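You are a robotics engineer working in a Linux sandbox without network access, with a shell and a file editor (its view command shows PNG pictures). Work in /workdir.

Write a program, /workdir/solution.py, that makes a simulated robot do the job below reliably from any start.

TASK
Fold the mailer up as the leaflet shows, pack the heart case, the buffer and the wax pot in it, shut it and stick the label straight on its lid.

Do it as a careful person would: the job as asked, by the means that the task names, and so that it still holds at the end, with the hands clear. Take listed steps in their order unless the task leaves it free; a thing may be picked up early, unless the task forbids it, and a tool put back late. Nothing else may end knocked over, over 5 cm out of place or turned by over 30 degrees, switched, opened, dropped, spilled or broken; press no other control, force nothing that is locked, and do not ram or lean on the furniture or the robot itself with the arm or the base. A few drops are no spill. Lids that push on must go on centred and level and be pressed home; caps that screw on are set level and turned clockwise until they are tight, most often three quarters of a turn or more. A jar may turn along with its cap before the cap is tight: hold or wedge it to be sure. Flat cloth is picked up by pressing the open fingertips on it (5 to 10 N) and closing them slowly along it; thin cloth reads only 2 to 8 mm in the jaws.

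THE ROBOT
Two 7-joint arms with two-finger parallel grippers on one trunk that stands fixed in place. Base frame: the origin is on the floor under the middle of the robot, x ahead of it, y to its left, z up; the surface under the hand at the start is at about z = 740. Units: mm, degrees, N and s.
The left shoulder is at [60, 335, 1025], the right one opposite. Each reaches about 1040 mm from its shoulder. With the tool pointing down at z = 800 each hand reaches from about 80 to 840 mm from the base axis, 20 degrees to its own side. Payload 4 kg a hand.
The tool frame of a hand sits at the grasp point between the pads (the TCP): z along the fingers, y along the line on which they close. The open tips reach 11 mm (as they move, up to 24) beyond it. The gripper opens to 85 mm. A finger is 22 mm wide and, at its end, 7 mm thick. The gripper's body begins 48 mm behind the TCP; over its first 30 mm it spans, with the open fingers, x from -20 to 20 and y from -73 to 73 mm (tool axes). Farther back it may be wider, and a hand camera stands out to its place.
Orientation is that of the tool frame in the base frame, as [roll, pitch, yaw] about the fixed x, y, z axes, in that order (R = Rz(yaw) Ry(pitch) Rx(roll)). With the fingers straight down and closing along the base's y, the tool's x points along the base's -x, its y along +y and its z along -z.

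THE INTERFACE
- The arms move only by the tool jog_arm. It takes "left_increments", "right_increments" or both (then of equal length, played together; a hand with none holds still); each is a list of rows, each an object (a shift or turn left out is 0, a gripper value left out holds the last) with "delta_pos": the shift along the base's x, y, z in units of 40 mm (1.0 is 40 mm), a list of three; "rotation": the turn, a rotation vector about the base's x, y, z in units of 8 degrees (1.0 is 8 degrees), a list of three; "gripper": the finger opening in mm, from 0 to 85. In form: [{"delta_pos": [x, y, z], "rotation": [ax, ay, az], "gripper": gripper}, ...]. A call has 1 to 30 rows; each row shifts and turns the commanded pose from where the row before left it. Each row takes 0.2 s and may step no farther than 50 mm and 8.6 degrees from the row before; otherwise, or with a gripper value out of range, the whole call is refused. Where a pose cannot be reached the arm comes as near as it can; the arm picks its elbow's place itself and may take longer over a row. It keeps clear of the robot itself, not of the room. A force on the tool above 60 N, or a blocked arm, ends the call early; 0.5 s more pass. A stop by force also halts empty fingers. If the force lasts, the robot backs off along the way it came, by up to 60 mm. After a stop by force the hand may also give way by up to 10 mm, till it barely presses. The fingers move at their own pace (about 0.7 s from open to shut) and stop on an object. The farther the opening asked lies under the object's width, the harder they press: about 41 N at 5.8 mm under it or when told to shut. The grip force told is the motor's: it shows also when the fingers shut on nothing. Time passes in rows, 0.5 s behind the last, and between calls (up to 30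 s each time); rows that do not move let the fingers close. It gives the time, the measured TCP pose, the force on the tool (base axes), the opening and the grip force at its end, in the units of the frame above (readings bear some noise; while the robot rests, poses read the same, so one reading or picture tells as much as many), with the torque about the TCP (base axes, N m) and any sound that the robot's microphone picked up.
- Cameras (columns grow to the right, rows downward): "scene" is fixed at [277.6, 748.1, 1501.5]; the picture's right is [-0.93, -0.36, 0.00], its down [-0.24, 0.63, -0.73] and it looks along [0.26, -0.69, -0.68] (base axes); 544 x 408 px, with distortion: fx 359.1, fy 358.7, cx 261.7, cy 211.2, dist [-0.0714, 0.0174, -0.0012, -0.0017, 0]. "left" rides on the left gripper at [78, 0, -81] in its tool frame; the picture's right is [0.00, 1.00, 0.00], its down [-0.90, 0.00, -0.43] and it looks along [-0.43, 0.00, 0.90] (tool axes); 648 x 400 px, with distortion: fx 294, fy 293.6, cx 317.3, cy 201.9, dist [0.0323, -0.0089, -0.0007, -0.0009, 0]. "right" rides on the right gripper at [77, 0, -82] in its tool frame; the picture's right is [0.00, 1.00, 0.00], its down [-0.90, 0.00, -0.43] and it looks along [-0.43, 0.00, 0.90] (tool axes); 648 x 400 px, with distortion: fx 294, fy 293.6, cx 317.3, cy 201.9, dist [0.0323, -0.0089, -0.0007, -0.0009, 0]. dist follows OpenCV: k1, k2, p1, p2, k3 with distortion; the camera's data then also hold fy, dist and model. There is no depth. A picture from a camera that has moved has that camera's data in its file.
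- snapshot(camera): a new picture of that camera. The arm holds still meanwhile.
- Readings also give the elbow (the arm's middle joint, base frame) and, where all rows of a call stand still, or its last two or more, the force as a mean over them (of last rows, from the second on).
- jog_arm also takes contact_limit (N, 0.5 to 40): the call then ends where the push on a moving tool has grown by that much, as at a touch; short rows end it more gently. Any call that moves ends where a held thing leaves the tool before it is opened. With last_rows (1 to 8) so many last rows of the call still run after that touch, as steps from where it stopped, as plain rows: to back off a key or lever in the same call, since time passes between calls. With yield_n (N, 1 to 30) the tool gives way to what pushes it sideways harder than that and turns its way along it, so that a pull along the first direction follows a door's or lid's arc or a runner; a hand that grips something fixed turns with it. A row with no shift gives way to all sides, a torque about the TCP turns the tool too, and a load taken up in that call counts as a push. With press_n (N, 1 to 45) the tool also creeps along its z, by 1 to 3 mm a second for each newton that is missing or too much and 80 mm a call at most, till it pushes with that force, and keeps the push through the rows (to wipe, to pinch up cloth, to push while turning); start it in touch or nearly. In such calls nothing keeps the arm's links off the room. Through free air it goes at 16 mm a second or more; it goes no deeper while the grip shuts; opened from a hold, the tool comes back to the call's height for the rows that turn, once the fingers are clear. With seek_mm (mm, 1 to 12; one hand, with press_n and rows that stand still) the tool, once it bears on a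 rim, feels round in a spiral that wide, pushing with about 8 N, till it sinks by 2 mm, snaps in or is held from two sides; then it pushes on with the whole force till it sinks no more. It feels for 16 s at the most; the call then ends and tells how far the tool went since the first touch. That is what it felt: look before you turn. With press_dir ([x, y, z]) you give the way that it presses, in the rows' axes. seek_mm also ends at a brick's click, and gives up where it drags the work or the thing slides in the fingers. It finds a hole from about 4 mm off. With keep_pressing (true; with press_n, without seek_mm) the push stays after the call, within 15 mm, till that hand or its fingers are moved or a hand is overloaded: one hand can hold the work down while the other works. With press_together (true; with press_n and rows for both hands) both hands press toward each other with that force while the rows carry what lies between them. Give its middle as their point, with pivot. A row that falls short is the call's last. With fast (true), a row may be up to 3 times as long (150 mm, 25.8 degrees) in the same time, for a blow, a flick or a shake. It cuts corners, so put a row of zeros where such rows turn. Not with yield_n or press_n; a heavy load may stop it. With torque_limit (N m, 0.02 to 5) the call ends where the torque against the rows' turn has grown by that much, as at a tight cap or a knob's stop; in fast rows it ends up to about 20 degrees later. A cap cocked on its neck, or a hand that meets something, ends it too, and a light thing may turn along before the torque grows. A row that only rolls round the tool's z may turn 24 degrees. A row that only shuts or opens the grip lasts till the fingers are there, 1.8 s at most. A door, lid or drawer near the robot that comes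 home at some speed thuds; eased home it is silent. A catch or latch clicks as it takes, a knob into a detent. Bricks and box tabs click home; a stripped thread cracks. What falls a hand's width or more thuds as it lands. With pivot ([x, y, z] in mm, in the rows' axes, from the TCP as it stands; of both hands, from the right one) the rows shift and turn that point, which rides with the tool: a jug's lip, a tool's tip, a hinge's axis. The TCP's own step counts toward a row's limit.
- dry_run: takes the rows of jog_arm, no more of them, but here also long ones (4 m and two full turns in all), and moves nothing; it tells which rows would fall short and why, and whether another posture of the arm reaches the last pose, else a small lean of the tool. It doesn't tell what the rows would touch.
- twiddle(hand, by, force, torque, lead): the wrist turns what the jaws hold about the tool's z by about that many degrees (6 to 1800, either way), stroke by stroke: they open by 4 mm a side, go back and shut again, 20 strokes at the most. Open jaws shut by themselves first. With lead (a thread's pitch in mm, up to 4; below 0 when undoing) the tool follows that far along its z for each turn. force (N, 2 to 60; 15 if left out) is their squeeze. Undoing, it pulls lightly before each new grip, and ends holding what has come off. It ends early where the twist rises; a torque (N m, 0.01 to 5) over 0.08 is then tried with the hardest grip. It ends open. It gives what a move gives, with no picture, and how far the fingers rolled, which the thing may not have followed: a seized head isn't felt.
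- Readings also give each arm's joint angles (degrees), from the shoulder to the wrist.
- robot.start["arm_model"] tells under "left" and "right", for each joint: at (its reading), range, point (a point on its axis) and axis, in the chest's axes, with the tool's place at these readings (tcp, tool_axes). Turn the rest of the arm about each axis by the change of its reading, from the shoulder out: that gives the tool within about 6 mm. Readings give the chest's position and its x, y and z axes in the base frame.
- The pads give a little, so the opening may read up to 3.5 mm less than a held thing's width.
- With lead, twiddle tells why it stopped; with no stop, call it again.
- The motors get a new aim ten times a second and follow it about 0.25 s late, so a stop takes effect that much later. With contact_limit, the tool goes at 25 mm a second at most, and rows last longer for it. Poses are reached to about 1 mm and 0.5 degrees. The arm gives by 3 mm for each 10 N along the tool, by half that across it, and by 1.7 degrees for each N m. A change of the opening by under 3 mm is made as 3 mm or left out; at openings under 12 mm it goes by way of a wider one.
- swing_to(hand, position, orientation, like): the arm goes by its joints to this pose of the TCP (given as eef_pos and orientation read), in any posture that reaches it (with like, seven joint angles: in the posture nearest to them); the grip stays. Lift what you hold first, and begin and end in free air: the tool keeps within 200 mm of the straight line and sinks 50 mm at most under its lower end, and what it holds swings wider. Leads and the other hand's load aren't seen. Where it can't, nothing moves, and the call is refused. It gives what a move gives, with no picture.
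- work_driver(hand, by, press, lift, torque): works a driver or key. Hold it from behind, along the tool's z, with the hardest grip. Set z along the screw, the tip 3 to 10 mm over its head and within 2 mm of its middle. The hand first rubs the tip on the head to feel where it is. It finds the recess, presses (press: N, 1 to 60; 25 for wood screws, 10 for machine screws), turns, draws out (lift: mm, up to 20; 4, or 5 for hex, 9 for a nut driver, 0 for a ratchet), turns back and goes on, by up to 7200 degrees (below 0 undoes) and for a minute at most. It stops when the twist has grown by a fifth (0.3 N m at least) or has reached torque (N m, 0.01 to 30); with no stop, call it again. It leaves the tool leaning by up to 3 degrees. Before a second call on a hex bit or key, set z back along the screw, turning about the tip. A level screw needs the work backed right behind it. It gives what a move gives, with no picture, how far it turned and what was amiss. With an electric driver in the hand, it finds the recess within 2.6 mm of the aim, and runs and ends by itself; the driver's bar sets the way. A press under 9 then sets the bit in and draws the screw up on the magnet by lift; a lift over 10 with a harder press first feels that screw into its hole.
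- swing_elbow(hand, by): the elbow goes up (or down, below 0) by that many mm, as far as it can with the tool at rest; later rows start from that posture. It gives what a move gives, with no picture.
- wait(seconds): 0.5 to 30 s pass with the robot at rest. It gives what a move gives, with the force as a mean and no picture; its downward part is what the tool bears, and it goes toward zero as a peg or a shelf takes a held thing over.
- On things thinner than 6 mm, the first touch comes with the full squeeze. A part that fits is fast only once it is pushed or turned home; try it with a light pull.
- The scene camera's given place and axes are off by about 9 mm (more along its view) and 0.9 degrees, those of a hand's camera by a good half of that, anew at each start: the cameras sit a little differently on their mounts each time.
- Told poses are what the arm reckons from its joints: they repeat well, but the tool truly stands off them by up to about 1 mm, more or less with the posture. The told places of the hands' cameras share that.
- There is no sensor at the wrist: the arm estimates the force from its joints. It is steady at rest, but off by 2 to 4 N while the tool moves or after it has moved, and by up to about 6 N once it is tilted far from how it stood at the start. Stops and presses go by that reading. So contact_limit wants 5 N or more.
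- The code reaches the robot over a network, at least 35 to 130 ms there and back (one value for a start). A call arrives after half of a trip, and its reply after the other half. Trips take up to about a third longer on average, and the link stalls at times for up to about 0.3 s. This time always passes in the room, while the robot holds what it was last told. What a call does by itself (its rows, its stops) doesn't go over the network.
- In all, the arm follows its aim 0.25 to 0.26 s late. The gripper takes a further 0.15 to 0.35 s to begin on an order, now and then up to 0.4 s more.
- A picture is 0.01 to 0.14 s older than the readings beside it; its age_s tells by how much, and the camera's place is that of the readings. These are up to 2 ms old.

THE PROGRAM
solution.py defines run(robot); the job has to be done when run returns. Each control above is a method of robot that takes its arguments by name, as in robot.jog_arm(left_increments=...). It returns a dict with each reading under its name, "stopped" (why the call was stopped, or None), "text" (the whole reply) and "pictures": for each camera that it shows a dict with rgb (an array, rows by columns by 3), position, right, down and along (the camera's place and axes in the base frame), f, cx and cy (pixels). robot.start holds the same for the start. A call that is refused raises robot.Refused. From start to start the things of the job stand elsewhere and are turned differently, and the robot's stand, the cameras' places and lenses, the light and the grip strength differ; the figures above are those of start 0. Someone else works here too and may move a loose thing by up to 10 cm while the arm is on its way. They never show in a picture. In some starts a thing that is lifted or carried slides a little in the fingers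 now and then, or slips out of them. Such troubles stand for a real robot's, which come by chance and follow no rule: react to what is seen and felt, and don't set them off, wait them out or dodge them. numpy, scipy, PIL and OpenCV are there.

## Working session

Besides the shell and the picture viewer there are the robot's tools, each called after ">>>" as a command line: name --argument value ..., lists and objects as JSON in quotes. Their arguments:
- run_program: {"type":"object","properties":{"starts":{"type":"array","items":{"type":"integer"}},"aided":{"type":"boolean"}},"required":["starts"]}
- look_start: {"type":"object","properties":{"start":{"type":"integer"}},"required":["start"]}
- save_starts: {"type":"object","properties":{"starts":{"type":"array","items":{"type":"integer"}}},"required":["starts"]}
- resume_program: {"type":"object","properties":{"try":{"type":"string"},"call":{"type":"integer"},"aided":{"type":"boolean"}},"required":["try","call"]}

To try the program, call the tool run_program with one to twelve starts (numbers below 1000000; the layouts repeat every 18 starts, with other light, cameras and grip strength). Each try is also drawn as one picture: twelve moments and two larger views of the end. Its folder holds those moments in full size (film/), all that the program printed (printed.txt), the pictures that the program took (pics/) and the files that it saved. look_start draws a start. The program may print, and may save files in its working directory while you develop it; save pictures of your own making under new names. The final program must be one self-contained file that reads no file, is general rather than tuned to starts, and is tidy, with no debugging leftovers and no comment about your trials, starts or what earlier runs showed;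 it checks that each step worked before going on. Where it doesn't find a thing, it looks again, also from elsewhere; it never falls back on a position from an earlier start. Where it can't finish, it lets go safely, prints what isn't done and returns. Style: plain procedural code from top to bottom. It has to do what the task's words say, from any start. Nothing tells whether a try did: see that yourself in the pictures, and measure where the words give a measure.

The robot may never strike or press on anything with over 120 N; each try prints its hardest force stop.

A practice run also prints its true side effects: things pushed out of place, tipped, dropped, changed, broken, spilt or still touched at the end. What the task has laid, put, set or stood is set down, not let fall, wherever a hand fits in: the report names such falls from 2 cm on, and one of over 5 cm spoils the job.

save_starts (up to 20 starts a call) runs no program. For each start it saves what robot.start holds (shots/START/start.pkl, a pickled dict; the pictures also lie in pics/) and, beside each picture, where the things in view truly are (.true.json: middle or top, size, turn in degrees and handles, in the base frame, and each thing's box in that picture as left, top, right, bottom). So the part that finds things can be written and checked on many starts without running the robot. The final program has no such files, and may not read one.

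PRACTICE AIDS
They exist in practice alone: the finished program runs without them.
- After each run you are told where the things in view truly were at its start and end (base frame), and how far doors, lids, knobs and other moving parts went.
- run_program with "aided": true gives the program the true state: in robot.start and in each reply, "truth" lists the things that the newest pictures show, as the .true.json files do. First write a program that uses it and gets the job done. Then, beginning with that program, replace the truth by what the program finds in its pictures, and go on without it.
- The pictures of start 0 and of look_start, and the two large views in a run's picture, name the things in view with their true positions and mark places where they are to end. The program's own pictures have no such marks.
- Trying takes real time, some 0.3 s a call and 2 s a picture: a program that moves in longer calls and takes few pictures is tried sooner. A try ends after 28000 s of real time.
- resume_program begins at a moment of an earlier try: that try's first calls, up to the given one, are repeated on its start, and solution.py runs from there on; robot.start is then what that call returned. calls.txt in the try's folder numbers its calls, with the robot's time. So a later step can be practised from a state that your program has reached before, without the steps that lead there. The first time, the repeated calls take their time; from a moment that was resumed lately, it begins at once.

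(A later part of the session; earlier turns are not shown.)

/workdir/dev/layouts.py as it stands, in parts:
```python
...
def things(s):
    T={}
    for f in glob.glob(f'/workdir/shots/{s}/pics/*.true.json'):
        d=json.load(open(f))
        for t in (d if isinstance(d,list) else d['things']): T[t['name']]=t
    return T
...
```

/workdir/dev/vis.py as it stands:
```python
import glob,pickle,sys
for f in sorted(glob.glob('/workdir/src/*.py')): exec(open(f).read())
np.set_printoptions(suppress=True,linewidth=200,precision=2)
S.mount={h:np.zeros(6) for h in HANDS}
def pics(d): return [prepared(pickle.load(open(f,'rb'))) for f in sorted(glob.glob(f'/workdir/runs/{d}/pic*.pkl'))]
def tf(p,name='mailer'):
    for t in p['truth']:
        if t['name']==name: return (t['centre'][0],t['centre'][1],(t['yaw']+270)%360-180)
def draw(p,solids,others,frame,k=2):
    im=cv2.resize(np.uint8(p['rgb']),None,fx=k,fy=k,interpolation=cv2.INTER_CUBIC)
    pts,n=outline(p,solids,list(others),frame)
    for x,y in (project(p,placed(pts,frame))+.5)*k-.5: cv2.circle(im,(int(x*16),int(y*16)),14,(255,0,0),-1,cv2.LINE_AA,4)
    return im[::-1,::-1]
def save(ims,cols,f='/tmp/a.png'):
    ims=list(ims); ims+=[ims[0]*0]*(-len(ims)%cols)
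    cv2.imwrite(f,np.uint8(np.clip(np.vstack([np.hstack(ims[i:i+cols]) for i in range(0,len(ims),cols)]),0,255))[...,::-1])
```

```bash
cd /workdir; sed -n 200,353p dev/base.py; cat dev/geo.py; python dev/layouts.py
```

```text
    move(left=shifted('left',[0,0,90])); lidinfo('off'); pause(5); snap('left'); lidinfo('wait'); mark('shut')
def shut():
    move(right=[steady(110),steady(82)]); move(right=steady(62),step=6); show('steady',1)
    grip('left',30); move(left=[corner(1,30,90),at(90,70,280,lean(15,0,135)),lidpt(0,0,100,-1,20),lidpt(0,0,28,-1,15)]); mark('steady')
    move(left=[lidpt(*p,-1) for p in[(10,2,28),(20,2,28),(30,2,26),(40,2,24),(50,2,24),(60,2,24),(70,2,28),(78,2,34)]],step=18); lidinfo('over')
    mark('over')
    for p in[(87,5,50),(87.5,28,50),(87,48,50),(85.5,60,50),(83,72,50),(75,82,50),(65,93,50),(57,101,50),(50,108,50),(49,115,50),(56,111,50),(61,107,50)]:
        move(left=lidpt(*p,1),step=12); lidinfo(str(p))
    move(left=[shifted('left',[-8,0,5]),shifted('left',[-8,0,70]),lidpt(62,0,-14,-1,15)]); lidinfo('free'); mark('tucked')
    for th in(70,80,88,91,94):
        move(left=lidpt(th,0,-14,-1),step=10); lidinfo(str(th))
    pause(2)
    move(left=shifted('left',[0,0,90])); lidinfo('off'); pause(5); snap('left'); lidinfo('wait'); mark('shut')
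np.set_printoptions(suppress=True)
def flapgrip(th,ps,g=0,out=0):
    p=at(59,22+out*sind(25),76.35+114+38+out*cosd(25),lean(25,0,90),g=g)
    return turned(turned(p,[59,0,190.35],Ry(-ps)),[59,0,76.35],Ry(-th))
def crease_flap():
    move(right=[steady(110),steady(82)]); move(right=steady(62),step=6)
    grip('left',24); move(left=[corner(1,24,50),flapgrip(0,0,24,40),flapgrip(0,0,24)]); grip('left',0); show('flap',1)
    move(left=[flapgrip(-a/8,a) for a in(16,32,48,64,80,96,112)],hold=6); show('creased',1)
    move(left=[flapgrip(-a/8,a) for a in(96,80,64)]); grip('left',24); move(left=flapgrip(-8,64,24,60)); show('let go',1)
    move(left=[at(-40,50,300,lean(10,0,135)),lidpt(0,60,50,-1,40)]); show('above',1); lidinfo('above'); mark('creased')
def shut():
    for p in[(0,62,60),(8,68,60),(16,74,60)]:
        move(left=lidpt(*p,-1),step=12); lidinfo(str(p))
    for p in[(22,80,46),(30,88,48),(37,97,50),(43,106,50),(48,115,50),(56,111,50),(61,107,50)]:
        move(left=lidpt(*p,1),step=12); lidinfo(str(p))
    move(left=[shifted('left',[-8,0,5]),shifted('left',[-8,0,70]),lidpt(58,0,-14,-1,15)]); lidinfo('free'); mark('tucked')
    for th in(70,80,88,91,94):
        move(left=lidpt(th,0,-14,-1),step=10); lidinfo(str(th))
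    pause(2)
    move(left=shifted('left',[0,0,90])); lidinfo('off'); pause(5); snap('left'); lidinfo('wait'); mark('shut')
def flapgrip(th,ps,g=0,out=0):
    p=at(59,10+out*sind(42),76.35+114+36+out*cosd(42),lean(42,0,90),g=g)
    return turned(turned(p,[59,0,190.35],Ry(-ps)),[59,0,76.35],Ry(-th))
def vee(th,ps,g=None,out=0,x=36):
    a=th+ps; n=1.35+out+7*max(0,cosd(a))
    u=59-114*sind(th)-x*sind(a)+n*cosd(a); w=76.35+114*cosd(th)+x*cosd(a)+n*sind(a)
    if g is None: g=59-(w-76.35)*np.tan(np.radians(th))+1.35/cosd(th)-u
    return at(u,0,w,Rz(90),g=g,y=g/2)
def crease_flap():
    move(right=[steady(110),steady(82)]); move(right=steady(62),step=6)
    grip('left',24); move(left=[corner(1,24,50),flapgrip(0,0,24,60),flapgrip(0,0,24)]); grip('left',0); show('flap',1)
    move(left=[flapgrip(-a/20,a) for a in(16,32,48,64,80,90,100)],hold=4); show('creased',1)
    move(left=[flapgrip(-a/20,a) for a in(85,70,56)]); grip('left',24); move(left=flapgrip(-3,56,24,60)); show('let go',1)
    move(left=[at(0,50,290,lean(15,0,90),g=40),vee(0,55,44,30)]); show('above',1); lidinfo('above'); mark('creased')
def shut():
    for p in[(0,60,44),(5,75,44),(9,90,42),(14,100),(25,103),(37,107),(47,111)]:
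        move(left=vee(*p),step=14); lidinfo(str(p))
    for a in(7,14,20):
        move(left=turned(vee(47,111),[59,0,76.35],Ry(-a))); lidinfo(str(a))
    grip('left',65); move(left=[backed('left',45),lidpt(55,0,-14,-1,20)]); lidinfo('free'); mark('tucked')
    for th in(70,80,88,91,94):
        move(left=lidpt(th,0,-14,-1),step=10); lidinfo(str(th))
    pause(2)
    move(left=shifted('left',[0,0,90])); lidinfo('off'); pause(5); snap('left'); lidinfo('wait'); mark('shut')
def onlid(th,r,g,l=0):
    return at(59-r*sind(th)+1.35*cosd(th),0,76.35+r*cosd(th)+1.35*sind(th),Ry(-l)*Rz(90),g=g,y=-g/2)
def shut():
    move(left=[vee(*p) for p in[(0,60,44),(5,75,44),(9,90,42),(14,100),(25,105),(37,111),(46,116)]],step=14); lidinfo('vee')
    move(left=[turned(vee(46,116),[59,0,76.35],Ry(-a)) for a in(7,14,20)]); lidinfo('in'); mark('in')
    for p in[(68,74,48,15),(74,78,52,8),(80,82,52,0),(86,85,50),(90,85,50),(93,85,50),(96,85,50)]:
        move(left=onlid(*p),step=10); lidinfo(str(p))
    pause(3); lidinfo('held'); mark('held')
    move(left=shifted('left',[0,0,30]),step=10); lidinfo('off'); move(left=shifted('left',[0,0,90])); pause(5); snap('left'); lidinfo('wait'); mark('shut')
def labinfo(tag):
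    r=S['r']; t=S['T']['label']; extra=[l for l in r['text'].split('\n') if not l.startswith(('left','right','chest','time_s','stopped','stops so'))]
    c=S['R'].inv().apply(np.array(t['centre'])-S['o'])
    print(f"#{S['n']} {tag} {tip('right').round(1)} g{r['right_opening']} F{np.round(S['R'].inv().apply(r['right_wrist_force']),1)}",('label' in S['seen']),c.round(0),t['size'],t['yaw'],t['tilt'],t.get('foot_top_z'),*extra)
def labgrip(a,u,w,az=0,g=0,r=13,v=34):
    """gripped tile at angle a, its hinge at (u,w)"""
    return at(u-r*cosd(a),v,w+r*sind(a),Ry(a)*Rz(az)*Ry(-90)*Rz(-90),g=g)
def fetch_label():
    t=S['T']['label']; set_frame(t['centre'][0],t['centre'][1],t['yaw']+90)
    move(right=[at(-110,34,190,Ry(-40)*Rz(-45),g=32),labgrip(28,-55,83,g=32)]); show('front',1)
    move(right=labgrip(28,-15.2,75,g=32),step=15); grip('right',0); labinfo('grip')
    move(right=labgrip(68,-15.2,75),turn=6)
    move(right=[labgrip(68,15.1-30.3*cosd(b),75+30.3*sind(b)) for b in(15,30,45,60)]+[labgrip(68,15,130),labgrip(60,15,200)],step=8); labinfo('peeled')
def dab(u,v,l=30,az=25,deep=5,stay=False):
    R=lean(l,az,180)
    move(left=[at(u,v,88,R)]); move(left=at(u,v,79-deep,R),step=5,hold=1)
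    print('   dab',u,v,tip('left').round(1),np.round(S['r']['left_wrist_force']),'gap %.0f/%.0f'%clearance(S['model'],S['r']),S['T']['mailer']['centre'])
    if not stay: move(left=at(u,v,88,R))
def dab(u,v,deep=4):
    R=lean(10,0,0,-1)
    move(right=[at(u,v,87,R)]); move(right=at(u,v,78-deep,R),step=5,hold=1)
    print('   dab',u,v,tip('right').round(1),np.round(S['r']['right_wrist_force']),'gap %.0f/%.0f'%clearance(S['model'],S['r']),S['T']['mailer']['centre'])
    move(right=at(u,v,87,R))
def lay_label():
    LH=lean(45,-10,180)
    move(left=at(10,80,100,LH),right=labgrip(55,23,150,v=14)); move(left=at(10,76,71,LH),step=6); show('hold',1)
    for u,w,a in[(23,132,55),(10,122,55),(-1,110,55),(-8,98,53),(-12,87,50),(-13.2,80,48),(-13.2,77.5,48)]:
        move(right=labgrip(a,u,w,v=14),step=8); labinfo(f'{u:.0f} {w:.0f}')
    snap('left'); mark('laid')
    move(right=labgrip(48,-13.2,78,v=14,g=12,r=17)); labinfo('open'); snap('left')
    for r in(22,28,34,45,70):
        move(right=labgrip(48,-13.2,78,v=14,g=12,r=r),step=4); labinfo(f'out {r}'); snap('left')
    move(right=at(-20,-30,130,lean(10,0,0,-1),g=0)); snap('left'); labinfo('clear'); show('clear',1)
    for u,v in[(2,-20),(2,13),(32,13),(32,-20),(32,-53),(2,-53),(-28,13),(-28,-20),(-28,-53)]: dab(u,v)
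    move(right=at(0,-20,190,g=85),left=at(10,150,150,LH)); snap('right'); snap('left'); labinfo('done')
def iteminfo(tag):
    out=f"#{S['n']} {tag} {tip('left').round(1)} g{S['r']['left_opening']} F{np.round(S['r']['left_wrist_force'])} box{S['T']['mailer']['centre']}{S['T']['mailer']['yaw']}"
    for n in('heart case','buffer','wax pot'):
        t=S['T'][n]
        if n in S['seen']: out+=f" {n[0]}{S['R'].inv().apply(np.array(t['centre'])-S['o']).round().astype(int).tolist()}{t['yaw']:.0f}/{t['tilt']}"
    print(out,*[l for l in S['r']['text'].split('\n') if not l.startswith(('left','right','chest','time_s','stopped','stops so'))])
def fetch(name,turn,width,tilt):
    box=S['o'],S['R']; t=S['T'][name]
    a=0 if turn is None else (t['yaw']+turn+30)%180-30
    set_frame(t['centre'][0],t['centre'][1],a)
    move(left=[at(0,0,150,Ry(-tilt),g=85)]); snap('left')
    g=min(85,width+22)
    move(left=[at(0,0,30,Ry(-tilt),g=g),jaw(at(0,0,5+11*sind(tilt),Ry(-tilt),g=width),g)],step=25)
    grip('left',width-6); iteminfo('grip'); move(left=shifted('left',[0,0,130])); snap('left')
    S['o'],S['R']=box
def pack():
    grip('right',24); move(left=jaw(S['left'],24))
    move(left=[backed('left',70),at(-30,200,170,Rz(150),g=60)],right=[backed('right',70),at(-20,-250,200,lean(30,0,0,-1),g=0)])
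    fetch('heart case',0,56,4)
    P=lambda v,w,g,u=3:at(u,v,w,Ry(-4),g=g)
    move(left=[jaw(P(90,135,56,-30),50),jaw(P(-20,110,56),50)]); snap('left'); move(left=jaw(P(-20,8,56),50),step=20); iteminfo('down'); mark('heart')
    grip('left',62); move(left=[P(-20,30,62),P(22,32,0)],hold=2); move(left=[P(22,8,0),P(-9,8,0)],step=8); iteminfo('pushed'); move(left=[P(-3,8,0),P(0,120,0,-10),P(150,150,60,-30)]); 
    fetch('wax pot',None,50,19)
    P=lambda v,w,g,u=27:at(u,v,w,Ry(-19),g=g)
    move(left=[jaw(P(190,135,50,-10),44),jaw(P(22,125,50,0),44),jaw(P(22,90,50,22),44)]); move(left=jaw(P(22,11.5,50),44),step=20); iteminfo('down')
    grip('left',56); move(left=[P(22,90,56,22),P(22,125,56,0),P(190,135,56,-10)]); iteminfo('pot')
    fetch('buffer',90,70,0)
    P=lambda v,w,g,u=-23:at(u,v,w,Rx(11),g=g)
    move(left=[jaw(P(190,135,70),64),jaw(P(14,110,70),64)]); move(left=jaw(P(29,14.5,70),64),step=20); iteminfo('down')
    grip('left',76); iteminfo('open'); move(left=[P(25,35,76),P(10,130,76)],step=20); snap('left'); iteminfo('packed'); mark('packed')
def fetch(name,turn,width,tilt):
    t=S['T'][name]; u,v,_=S['R'].inv().apply(np.array(t['centre'])-S['o'])
    a=0 if turn is None else (t['yaw']+turn+30)%180-30
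    R=S['R'].inv()*Rz(a)*Ry(-tilt); g=min(85,width+22)
    move(left=[at(-15,265,130,g=85),at(u,max(v,265),130,R,g=85),at(u,v,120,R,g=85)]); snap('left')
    move(left=[at(u,v,30,R,g=g),jaw(at(u,v,5+11*sind(tilt),R,g=width),g)],step=25)
    grip('left',width-6); iteminfo('grip')
    move(left=[jaw(at(*p,g=width),width-6) for p in[(u,v,40,R),(u,max(v,265),40,R),(-15,265,40,Ry(-tilt)),(-15,200,125,Ry(-tilt))]]); snap('left')
def pack():
    grip('right',24); move(left=jaw(S['left'],24))
    move(left=[backed('left',70),at(-30,200,170,Rz(150),g=60)],right=[backed('right',70),at(-20,-250,200,lean(30,0,0,-1),g=0)])
    fetch('heart case',0,56,6)
    P=lambda v,w,g,u=3:at(u,v,w,Ry(-6),g=g)
    move(left=[jaw(P(-20,105,56,-5),50),jaw(P(-20,80,56),50)]); move(left=jaw(P(-20,8.5,56),50),step=20); iteminfo('down'); mark('heart')
    grip('left',62); move(left=[P(-20,30,62),P(22,32,0)],hold=2); move(left=[P(22,8,0),P(-6,8,0)],step=8); iteminfo('pushed'); move(left=[P(0,8,0),P(0,120,0,-10)]); 
    fetch('wax pot',None,50,19)
    P=lambda v,w,g,u=27:at(u,v,w,Ry(-19),g=g)
    move(left=[jaw(P(22,115,50,0),44),jaw(P(22,90,50,20),44)]); move(left=jaw(P(22,11.5,50),44),step=20); iteminfo('down')
    grip('left',56); move(left=[P(22,90,56,20),P(22,115,56,0)]); iteminfo('pot')
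    fetch('buffer',90,70,0)
    P=lambda v,w,g,u=-23:at(u,v,w,Rx(11),g=g)
    move(left=[jaw(P(14,110,70),64)]); move(left=jaw(P(29,14.5,70),64),step=20); iteminfo('down')
    grip('left',76); iteminfo('open'); move(left=[P(25,35,76),P(10,130,76)],step=20); snap('left'); iteminfo('packed'); mark('packed')
import sys; sys.path.insert(0,'/workdir/dev')
from kin import *
import cv2
exec(open('/workdir/dev/lib2.py').read())
def mirror(P): return [(u,-v) for u,v in P]
def sym(P): return P+mirror(P)[::-1]
PAN={'floor':(None,None,sym([(-59,98),(59,98)])),
 'front':('floor',((-59,0),(0,1)),sym([(-59,94.5),(-134,94.5)])),
 'back':('floor',((59,0),(0,-1)),sym([(59,94.5),(134,94.5)])),
 'lid':('back',((134,0),(0,-1)),sym([(134,87),(248,87)])),
 'flap':('lid',((248,0),(0,-1)),sym([(248,81),(305,81),(317,69)]))}
for s,n in((1,'L'),(-1,'R')):
    m=(lambda P:P) if s>0 else mirror
    PAN['fe'+n]=('front',((0,95*s),(s,0)),m([(-61,95),(-61,149),(-120,149),(-130,139),(-130,95)]))
    PAN['be'+n]=('back',((0,95*s),(s,0)),m([(61,95),(61,149),(120,149),(130,139),(130,95)]))
    PAN['wing'+n]=('lid',((0,87*s),(s,0)),m([(140,87),(148,112),(165,136),(187,151),(220,151),(242,87)]))
    PAN['out'+n]=('floor',((0,98*s),(s,0)),m([(-59,98),(59,98),(59,173),(-59,173)]))
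    PAN['top'+n]=('out'+n,((0,173*s),(s,0)),m([(-57,173),(57,173),(57,180),(-57,180)]))
    PAN['in'+n]=('top'+n,((0,180*s),(s,0)),m([(-55,180),(55,180),(52,250),(-52,250)]))
def place(name,P,A):
    P=np.c_[P,np.full(len(P),1.35)]
    while PAN[name][0]:
        (p,ax)=PAN[name][1]; p=np.array([*p,1.35])
        P=Rot.from_rotvec(np.array([*ax,0.])*A.get(name,0),degrees=True).apply(P-p)+p
        name=PAN[name][0]
    return P
def fill(poly,d=4):
    poly=np.array(poly,np.float32); lo,hi=poly.min(0),poly.max(0)
    G=np.array([(u,v) for u in np.arange(lo[0],hi[0],d) for v in np.arange(lo[1],hi[1],d)])
    G=G[[cv2.pointPolygonTest(poly,(float(u),float(v)),False)>=0 for u,v in G]]
    E=np.vstack([np.linspace(a,b,int(np.linalg.norm(b-a)/2)+2) for a,b in zip(poly,np.roll(poly,1,0))])
    return np.vstack([G,E])
PTS={n:fill(PAN[n][2]) for n in PAN}
def hs(pose):
    p,r,g=pose; h=hand_spheres(g); h[:,:3]=r.apply(h[:,:3])+p; return h
def check(tag,pose,A,other=None,hand='left',frame=None):
    """gaps of fingertips (t) and of the rest of the hand to each panel"""
    h=hs(pose); loc=hand_spheres(pose[2]); tipmask=loc[:,2]>reach(pose[2])-14
    s=f'{tag}:'
    for n in PAN:
        P=S['R'].apply(place(n,PTS[n],A))+S['o']
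        d=(np.linalg.norm(h[:,None,:3]-P[None],axis=2).min(1)-h[:,3]-1.35)
        a,b=d[tipmask].min(),d[~tipmask].min()
        if min(a,b)<7:
            k=np.where(~tipmask)[0][d[~tipmask].argmin()]
            s+=f' {n} t{a:.0f}/{b:.0f}'+(f'@{(loc[k,:3]*[1,1,-1]+[0,0,reach(pose[2])]).round().astype(int).tolist()}'.replace(' ','') if b<4 else '')
    low=(h[~tipmask,2]-h[~tipmask,3]).min()-740
    w=pose[0]-pose[1].apply([0,0,310]); sh=np.array([60,335 if hand=='left' else -335,1025])
    s+=f' | low {low:.0f} wrist {np.linalg.norm(w-sh):.0f}'
    if other is not None: s+=f' other {gap(h,hs(other)):.0f}'
    print(s)
import pickle
ARM=pickle.load(open('/workdir/shots/0/start.pkl','rb'))['arm_model']
LO=np.array([r[0] for r in ARM['left']['range']]); HI=np.array([r[1] for r in ARM['left']['range']])
def ik(hand,pose,q,pref=None,it=60):
    q=np.array(q,float); p1,r1=pose[0],pose[1]
    for i in range(it):
        pts,axs,p,R=fk(ARM[hand],q)
        e=np.r_[(p1-p)/300,(r1*Rot.from_matrix(R).inv()).as_rotvec()]
        J=np.vstack([np.cross(axs,p-pts).T/300,axs.T])
        W=np.where((q>=HI-1e-6)|(q<=LO+1e-6),0.05,1.0)
        Jw=J*W; Ji=(Jw.T@np.linalg.inv(Jw@Jw.T+1e-4*np.eye(6)))*W[:,None]
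        dq=Ji@e
        if pref is not None and i<it-8: dq+=(np.eye(7)-Ji@J)@np.radians(np.array(pref)-q)*0.2
        dq*=min(1,0.3/(abs(dq).max()+1e-9)); q=np.clip(q+np.degrees(dq),LO,HI)
        if pref is None and np.linalg.norm(e)<1e-4: break
    return q,np.linalg.norm(e[:3])*300+np.degrees(np.linalg.norm(e[3:])),pts[3]
def follow(hand,poses,q,pref=None,tags=None):
    for k,P in enumerate(poses):
        q,e,el=ik(hand,P,q,pref)
        print(tags[k] if tags else k,np.round(q).astype(int).tolist(),'elbow',np.round(el).astype(int).tolist(),'ERR %.0f'%e if e>0.5 else '')
    return q
 0 M[517.0, -25.0] -16.0 hea[440, 416]170 buf[646, 325]115 wax[730, 192]25 lab[691, -386]-65
 1 M[547.0, -30.0] -9.0 hea[464, 273]14 buf[754, 204]-91 wax[427, 454]60 lab[622, -314]-59
 2 M[528.0, -87.0] -35.0 hea[661, 343]-104 buf[494, 338]61 wax[576, 238]-113 lab[596, -393]-104
 3 M[551.0, -88.0] -8.0 hea[825, 155]106 buf[592, 339]-6 wax[721, 196]-19 lab[655, -420]-69
 4 M[432.0, 4.0] -2.0 hea[497, 365]126 buf[780, 267]25 wax[618, 237]114 lab[661, -321]-90
 5 M[488.0, 28.0] 22.0 hea[530, 355]-172 buf[654, 406]-48 wax[362, 319]-11 lab[629, -342]-52
 6 M[562.0, -5.0] -8.0 hea[581, 424]111 buf[695, 470]170 wax[479, 242]52 lab[740, -332]-60
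 7 M[548.0, -105.0] 19.0 hea[576, 351]-28 buf[800, 144]-54 wax[762, 273]-68 lab[677, -445]-103
 8 M[560.0, -95.0] 10.0 hea[574, 363]50 buf[732, 261]-151 wax[448, 279]-90 lab[744, -374]-116
 9 M[501.0, -23.0] -11.0 hea[708, 351]-68 buf[448, 313]167 wax[599, 272]-38 lab[613, -332]-104
10 M[537.0, -95.0] -8.0 hea[672, 281]-176 buf[710, 83]-168 wax[555, 263]35 lab[731, -433]-106
11 M[575.0, 139.0] 4.0 hea[710, 449]-174 buf[457, 309]-162 wax[548, 467]55 lab[782, -228]-116
12 M[462.0, 100.0] -25.0 hea[490, 559]96 buf[626, 394]-102 wax[709, 294]-2 lab[567, -284]-74
13 M[501.0, 104.0] -13.0 hea[423, 348]77 buf[671, 303]166 wax[589, 429]-111 lab[558, -302]-62
14 M[467.0, 4.0] -34.0 hea[407, 350]-125 buf[324, 171]-177 wax[527, 344]81 lab[370, -426]-90
15 M[562.0, -40.0] 1.0 hea[664, 262]109 buf[498, 335]53 wax[674, 163]108 lab[736, -353]-81
16 M[539.0, -30.0] 17.0 hea[522, 350]-141 buf[605, 214]3 wax[664, 337]-120 lab[701, -362]-79
17 M[481.0, 145.0] -20.0 hea[584, 468]149 buf[711, 368]37 wax[467, 424]-141 lab[668, -149]-114
```

```bash
cd /workdir; cp /tmp/a.png /tmp/layouts.png; python dev/w3.py; cp /tmp/a.png /tmp/keep.png; python - <<'E'
import sys; sys.path.insert(0,'dev')
from layouts import things
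import json
for k,t in things(0).items(): print(k,json.dumps(t))
E
```

```text
mailer {"name": "mailer", "centre": [517.0, -25.0, 741.0], "size": [196.0, 118.0, 3.0], "yaw": -106.0, "tilt": 0, "foot_top_z": [740.0, 743.0], "box": [105, 125, 246, 231]}
heart case {"name": "heart case", "centre": [440.0, 416.0, 748.0], "size": [90.0, 56.0, 16.0], "yaw": 170.0, "tilt": 0, "foot_top_z": [740.0, 756.0], "box": [445, 96, 515, 170]}
mailer inside {"name": "mailer inside", "top": [520.0, -26.0, 743.0], "size": [152.0, 91.0], "yaw": -106.0}
buffer {"name": "buffer", "centre": [646.0, 325.0, 748.0], "size": [70.0, 40.0, 16.0], "yaw": 115.0, "tilt": 0, "foot_top_z": [740.0, 756.0], "box": [371, 238, 419, 274]}
wax pot {"name": "wax pot", "centre": [730.0, 192.0, 748.0], "size": [50.0, 50.0, 17.0], "yaw": 25.0, "tilt": 0, "foot_top_z": [740.0, 757.0], "box": [302, 281, 330, 308]}
label {"name": "label", "centre": [691.0, -386.0, 815.0], "size": [100.0, 91.0, 0.0], "yaw": -65.0, "tilt": 0, "foot_top_z": [814.0, 816.0]}
mailer right outer wall {"name": "mailer right outer wall", "centre": [478.0, -155.0, 741.0], "moves": "turns", "axis": [-0.96, 0.28, 0.0], "pivot": [489.0, -119.0, 741.0], "now": -0.0, "shut_open": [90.0, 0.0], "box": [45, 107, 105, 199]}
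mailer right wall top {"name": "mailer right wall top", "centre": [467.0, -194.0, 741.0], "moves": "turns", "axis": [-0.96, 0.28, 0.0], "pivot": [468.0, -191.0, 741.0], "now": 0.0, "shut_open": [90.0, 0.0], "box": [41, 109, 52, 185]}
mailer right back ear {"name": "mailer right back ear", "centre": [573.0, -168.0, 741.0], "handles": [[564.0, -187.0, 741.0]], "moves": "turns", "axis": [-0.96, 0.28, 0.0], "pivot": [583.0, -143.0, 741.0], "now": 0.0, "shut_open": [90.0, 0.0], "box": [70, 193, 108, 239]}
mailer right inner wall {"name": "mailer right inner wall", "centre": [455.0, -233.0, 741.0], "handles": [[447.0, -261.0, 741.0]], "moves": "turns", "axis": [-0.96, 0.28, 0.0], "pivot": [466.0, -198.0, 741.0], "now": 0.0, "shut_open": [90.0, 0.0], "box": [-17, 95, 48, 184]}
mailer right front ear {"name": "mailer right front ear", "centre": [391.0, -114.0, 741.0], "handles": [[389.0, -135.0, 741.0]], "moves": "turns", "axis": [-0.96, 0.28, 0.0], "pivot": [396.0, -88.0, 741.0], "now": -0.0, "shut_open": [90.0, 0.0], "box": [61, 64, 107, 124]}
mailer back wall {"name": "mailer back wall", "centre": [609.0, -52.0, 741.0], "moves": "turns", "axis": [-0.28, -0.96, 0.0], "pivot": [573.0, -42.0, 741.0], "now": -0.0, "shut_open": [90.0, 0.0], "box": [107, 200, 231, 267]}
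mailer right lid wing {"name": "mailer right lid wing", "centre": [667.0, -189.0, 741.0], "handles": [[669.0, -221.0, 741.0]], "moves": "turns", "axis": [-0.96, 0.28, 0.0], "pivot": [674.0, -162.0, 741.0], "now": 0.0, "shut_open": [90.0, 0.0], "box": [71, 240, 113, 289]}
mailer left front ear {"name": "mailer left front ear", "centre": [460.0, 119.0, 741.0], "handles": [[469.0, 137.0, 741.0]], "moves": "turns", "axis": [0.96, -0.28, 0.0], "pivot": [450.0, 94.0, 741.0], "now": -0.0, "shut_open": [90.0, 0.0], "box": [244, 116, 289, 172]}
mailer front wall {"name": "mailer front wall", "centre": [424.0, 2.0, 741.0], "moves": "turns", "axis": [0.28, 0.96, 0.0], "pivot": [460.0, -8.0, 741.0], "now": -0.0, "shut_open": [90.0, 0.0], "box": [106, 69, 254, 165]}
mailer lid {"name": "mailer lid", "centre": [700.0, -79.0, 741.0], "moves": "turns", "axis": [-0.28, -0.96, 0.0], "pivot": [645.0, -63.0, 741.0], "now": -0.0, "shut_open": [90.0, 0.0], "box": [111, 241, 219, 313]}
```

View /tmp/layouts.png

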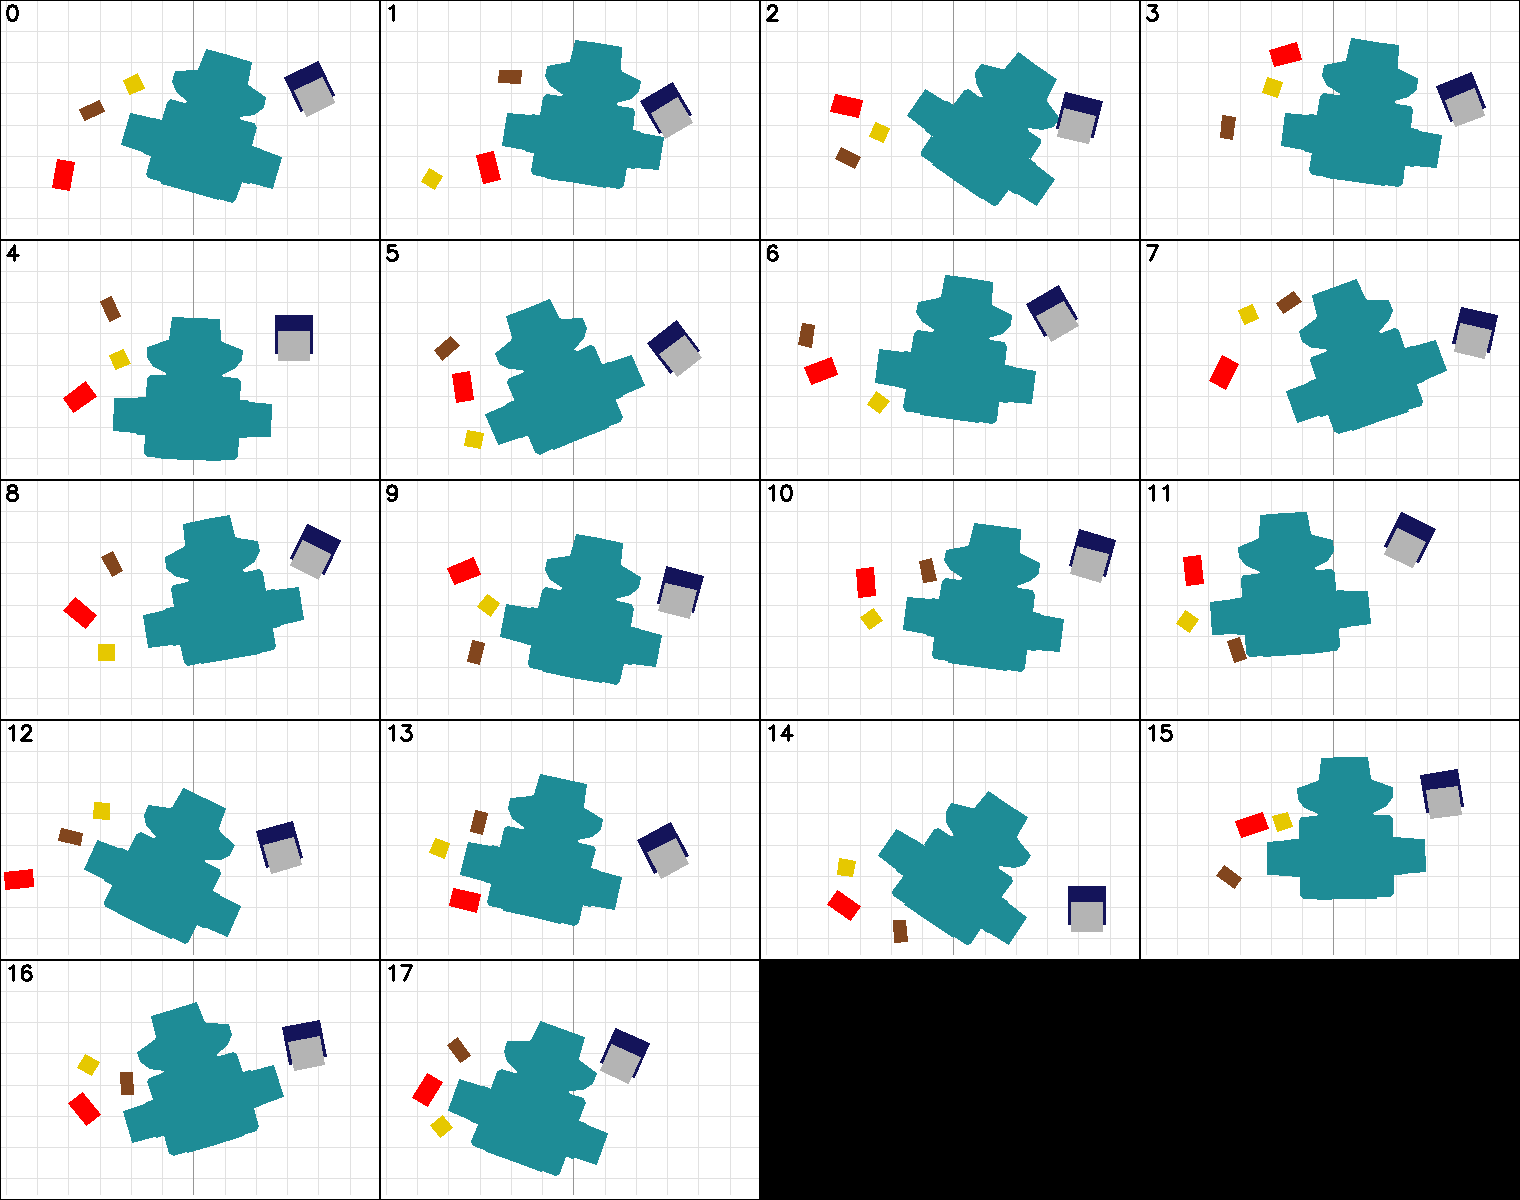

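View /tmp/keep.png

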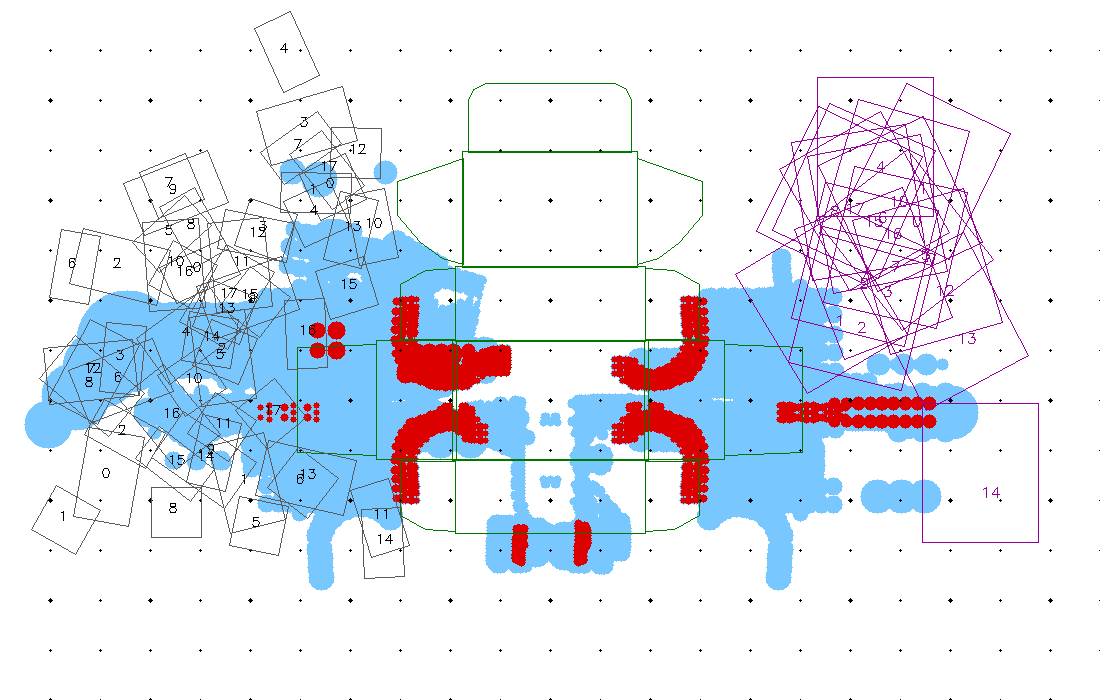

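View /workdir/start0/pics/000_scene.png

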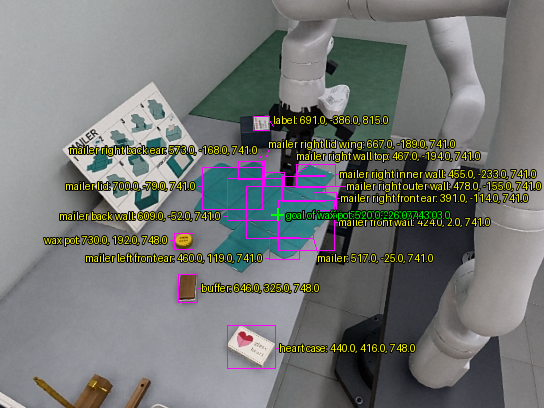

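```bash
cd /workdir; cat > /tmp/v.py <<'E'
import sys; sys.path.insert(0,'/workdir/dev')
exec(open('/workdir/dev/vis.py').read())
ims=[]
for r in ('067_start12','067_start14','067_start17'):
    P=pics(r); ims+=[P[0]['rgb'][::-1,::-1],P[1]['rgb'][::-1,::-1]]
save(ims,2)
E
python /tmp/v.py; ls runs | tail -5; ls runs/067_start12
```

```text
067_start14
067_start17
067_start2
067_start5
067_start9
calls.txt
film
film.png
log.txt
pic003.pkl
pic004.pkl
pic006.pkl
pic007.pkl
pic009.pkl
pic010.pkl
pics
printed.txt
solution.py
```

View /tmp/a.png

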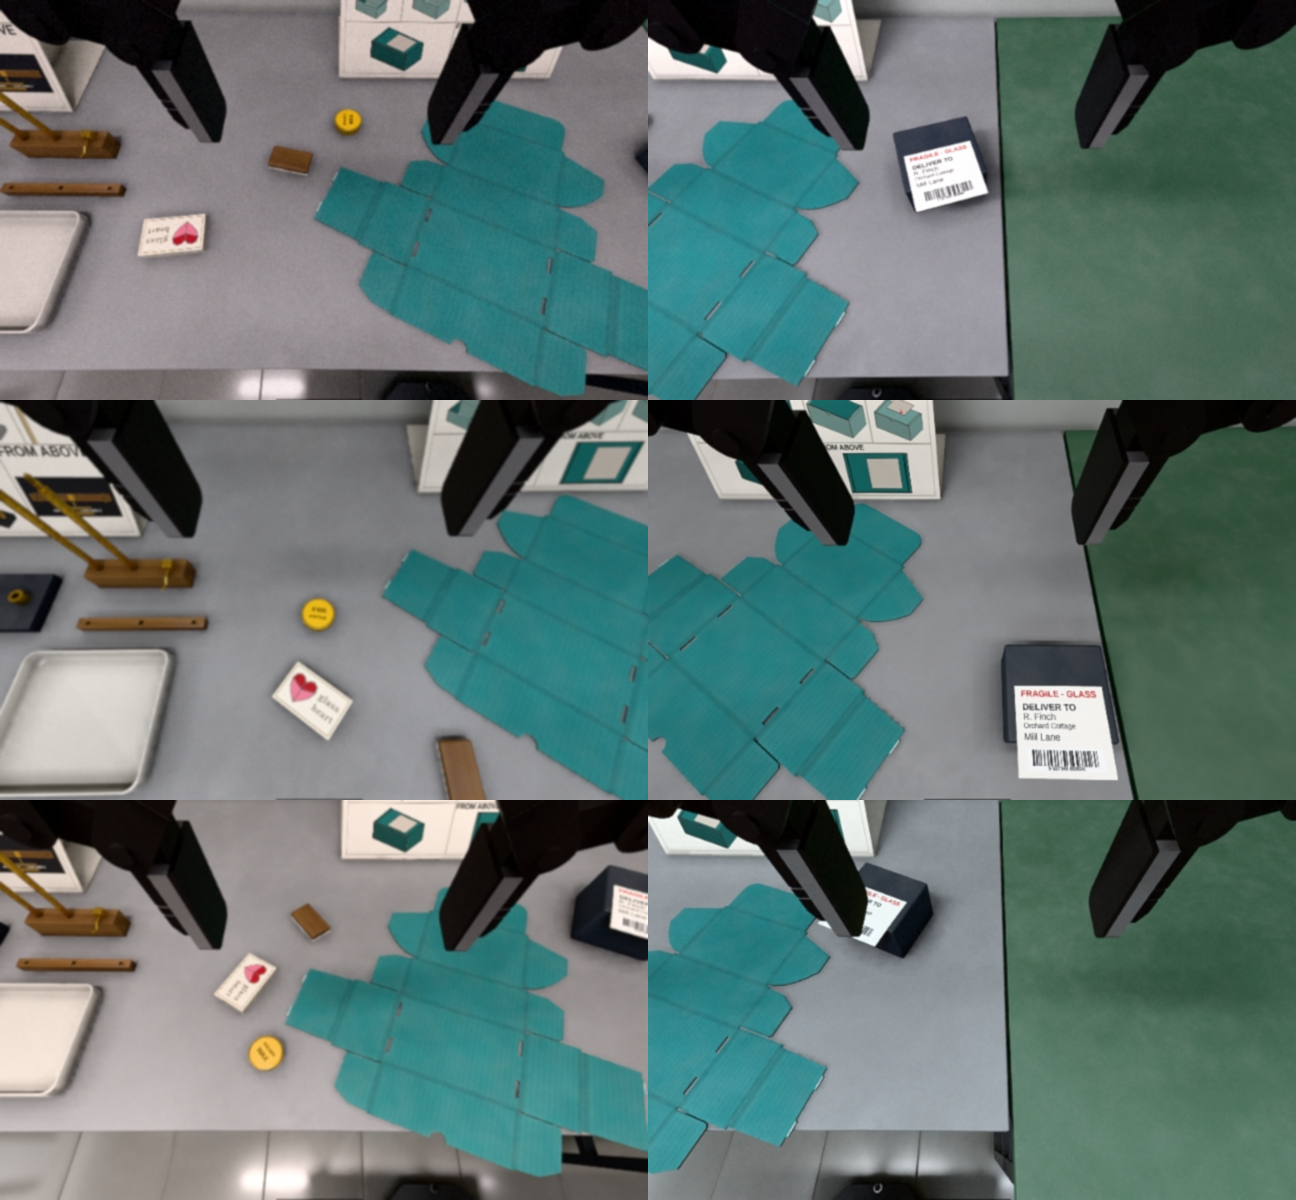

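```bash
cd /workdir; ls runs/066*/ runs/066*/pics | head -50; cat > /tmp/v.py <<'E'
import glob,cv2,numpy as np
fs=sorted(glob.glob('/workdir/runs/066*/pics/*left.png'))[1:9]
ims=[cv2.resize(cv2.imread(f)[::-1,::-1],None,fx=.6,fy=.6,interpolation=cv2.INTER_AREA) for f in fs]
ims+=[ims[0]*0]*(-len(ims)%3)
cv2.imwrite('/tmp/a.png',np.vstack([np.hstack(ims[i:i+3]) for i in range(0,len(ims),3)]))
E
python /tmp/v.py
```

```text
runs/066_start0/:
calls.txt
film
film.png
mark_heart.json
mark_packed.json
pics
printed.txt
solution.py

runs/066_start0/pics:
100_left.json
100_left.png
104_left.json
104_left.png
114_left.json
114_left.png
118_left.json
118_left.png
125_left.json
125_left.png
130_left.json
130_left.png
135_left.json
135_left.png
```

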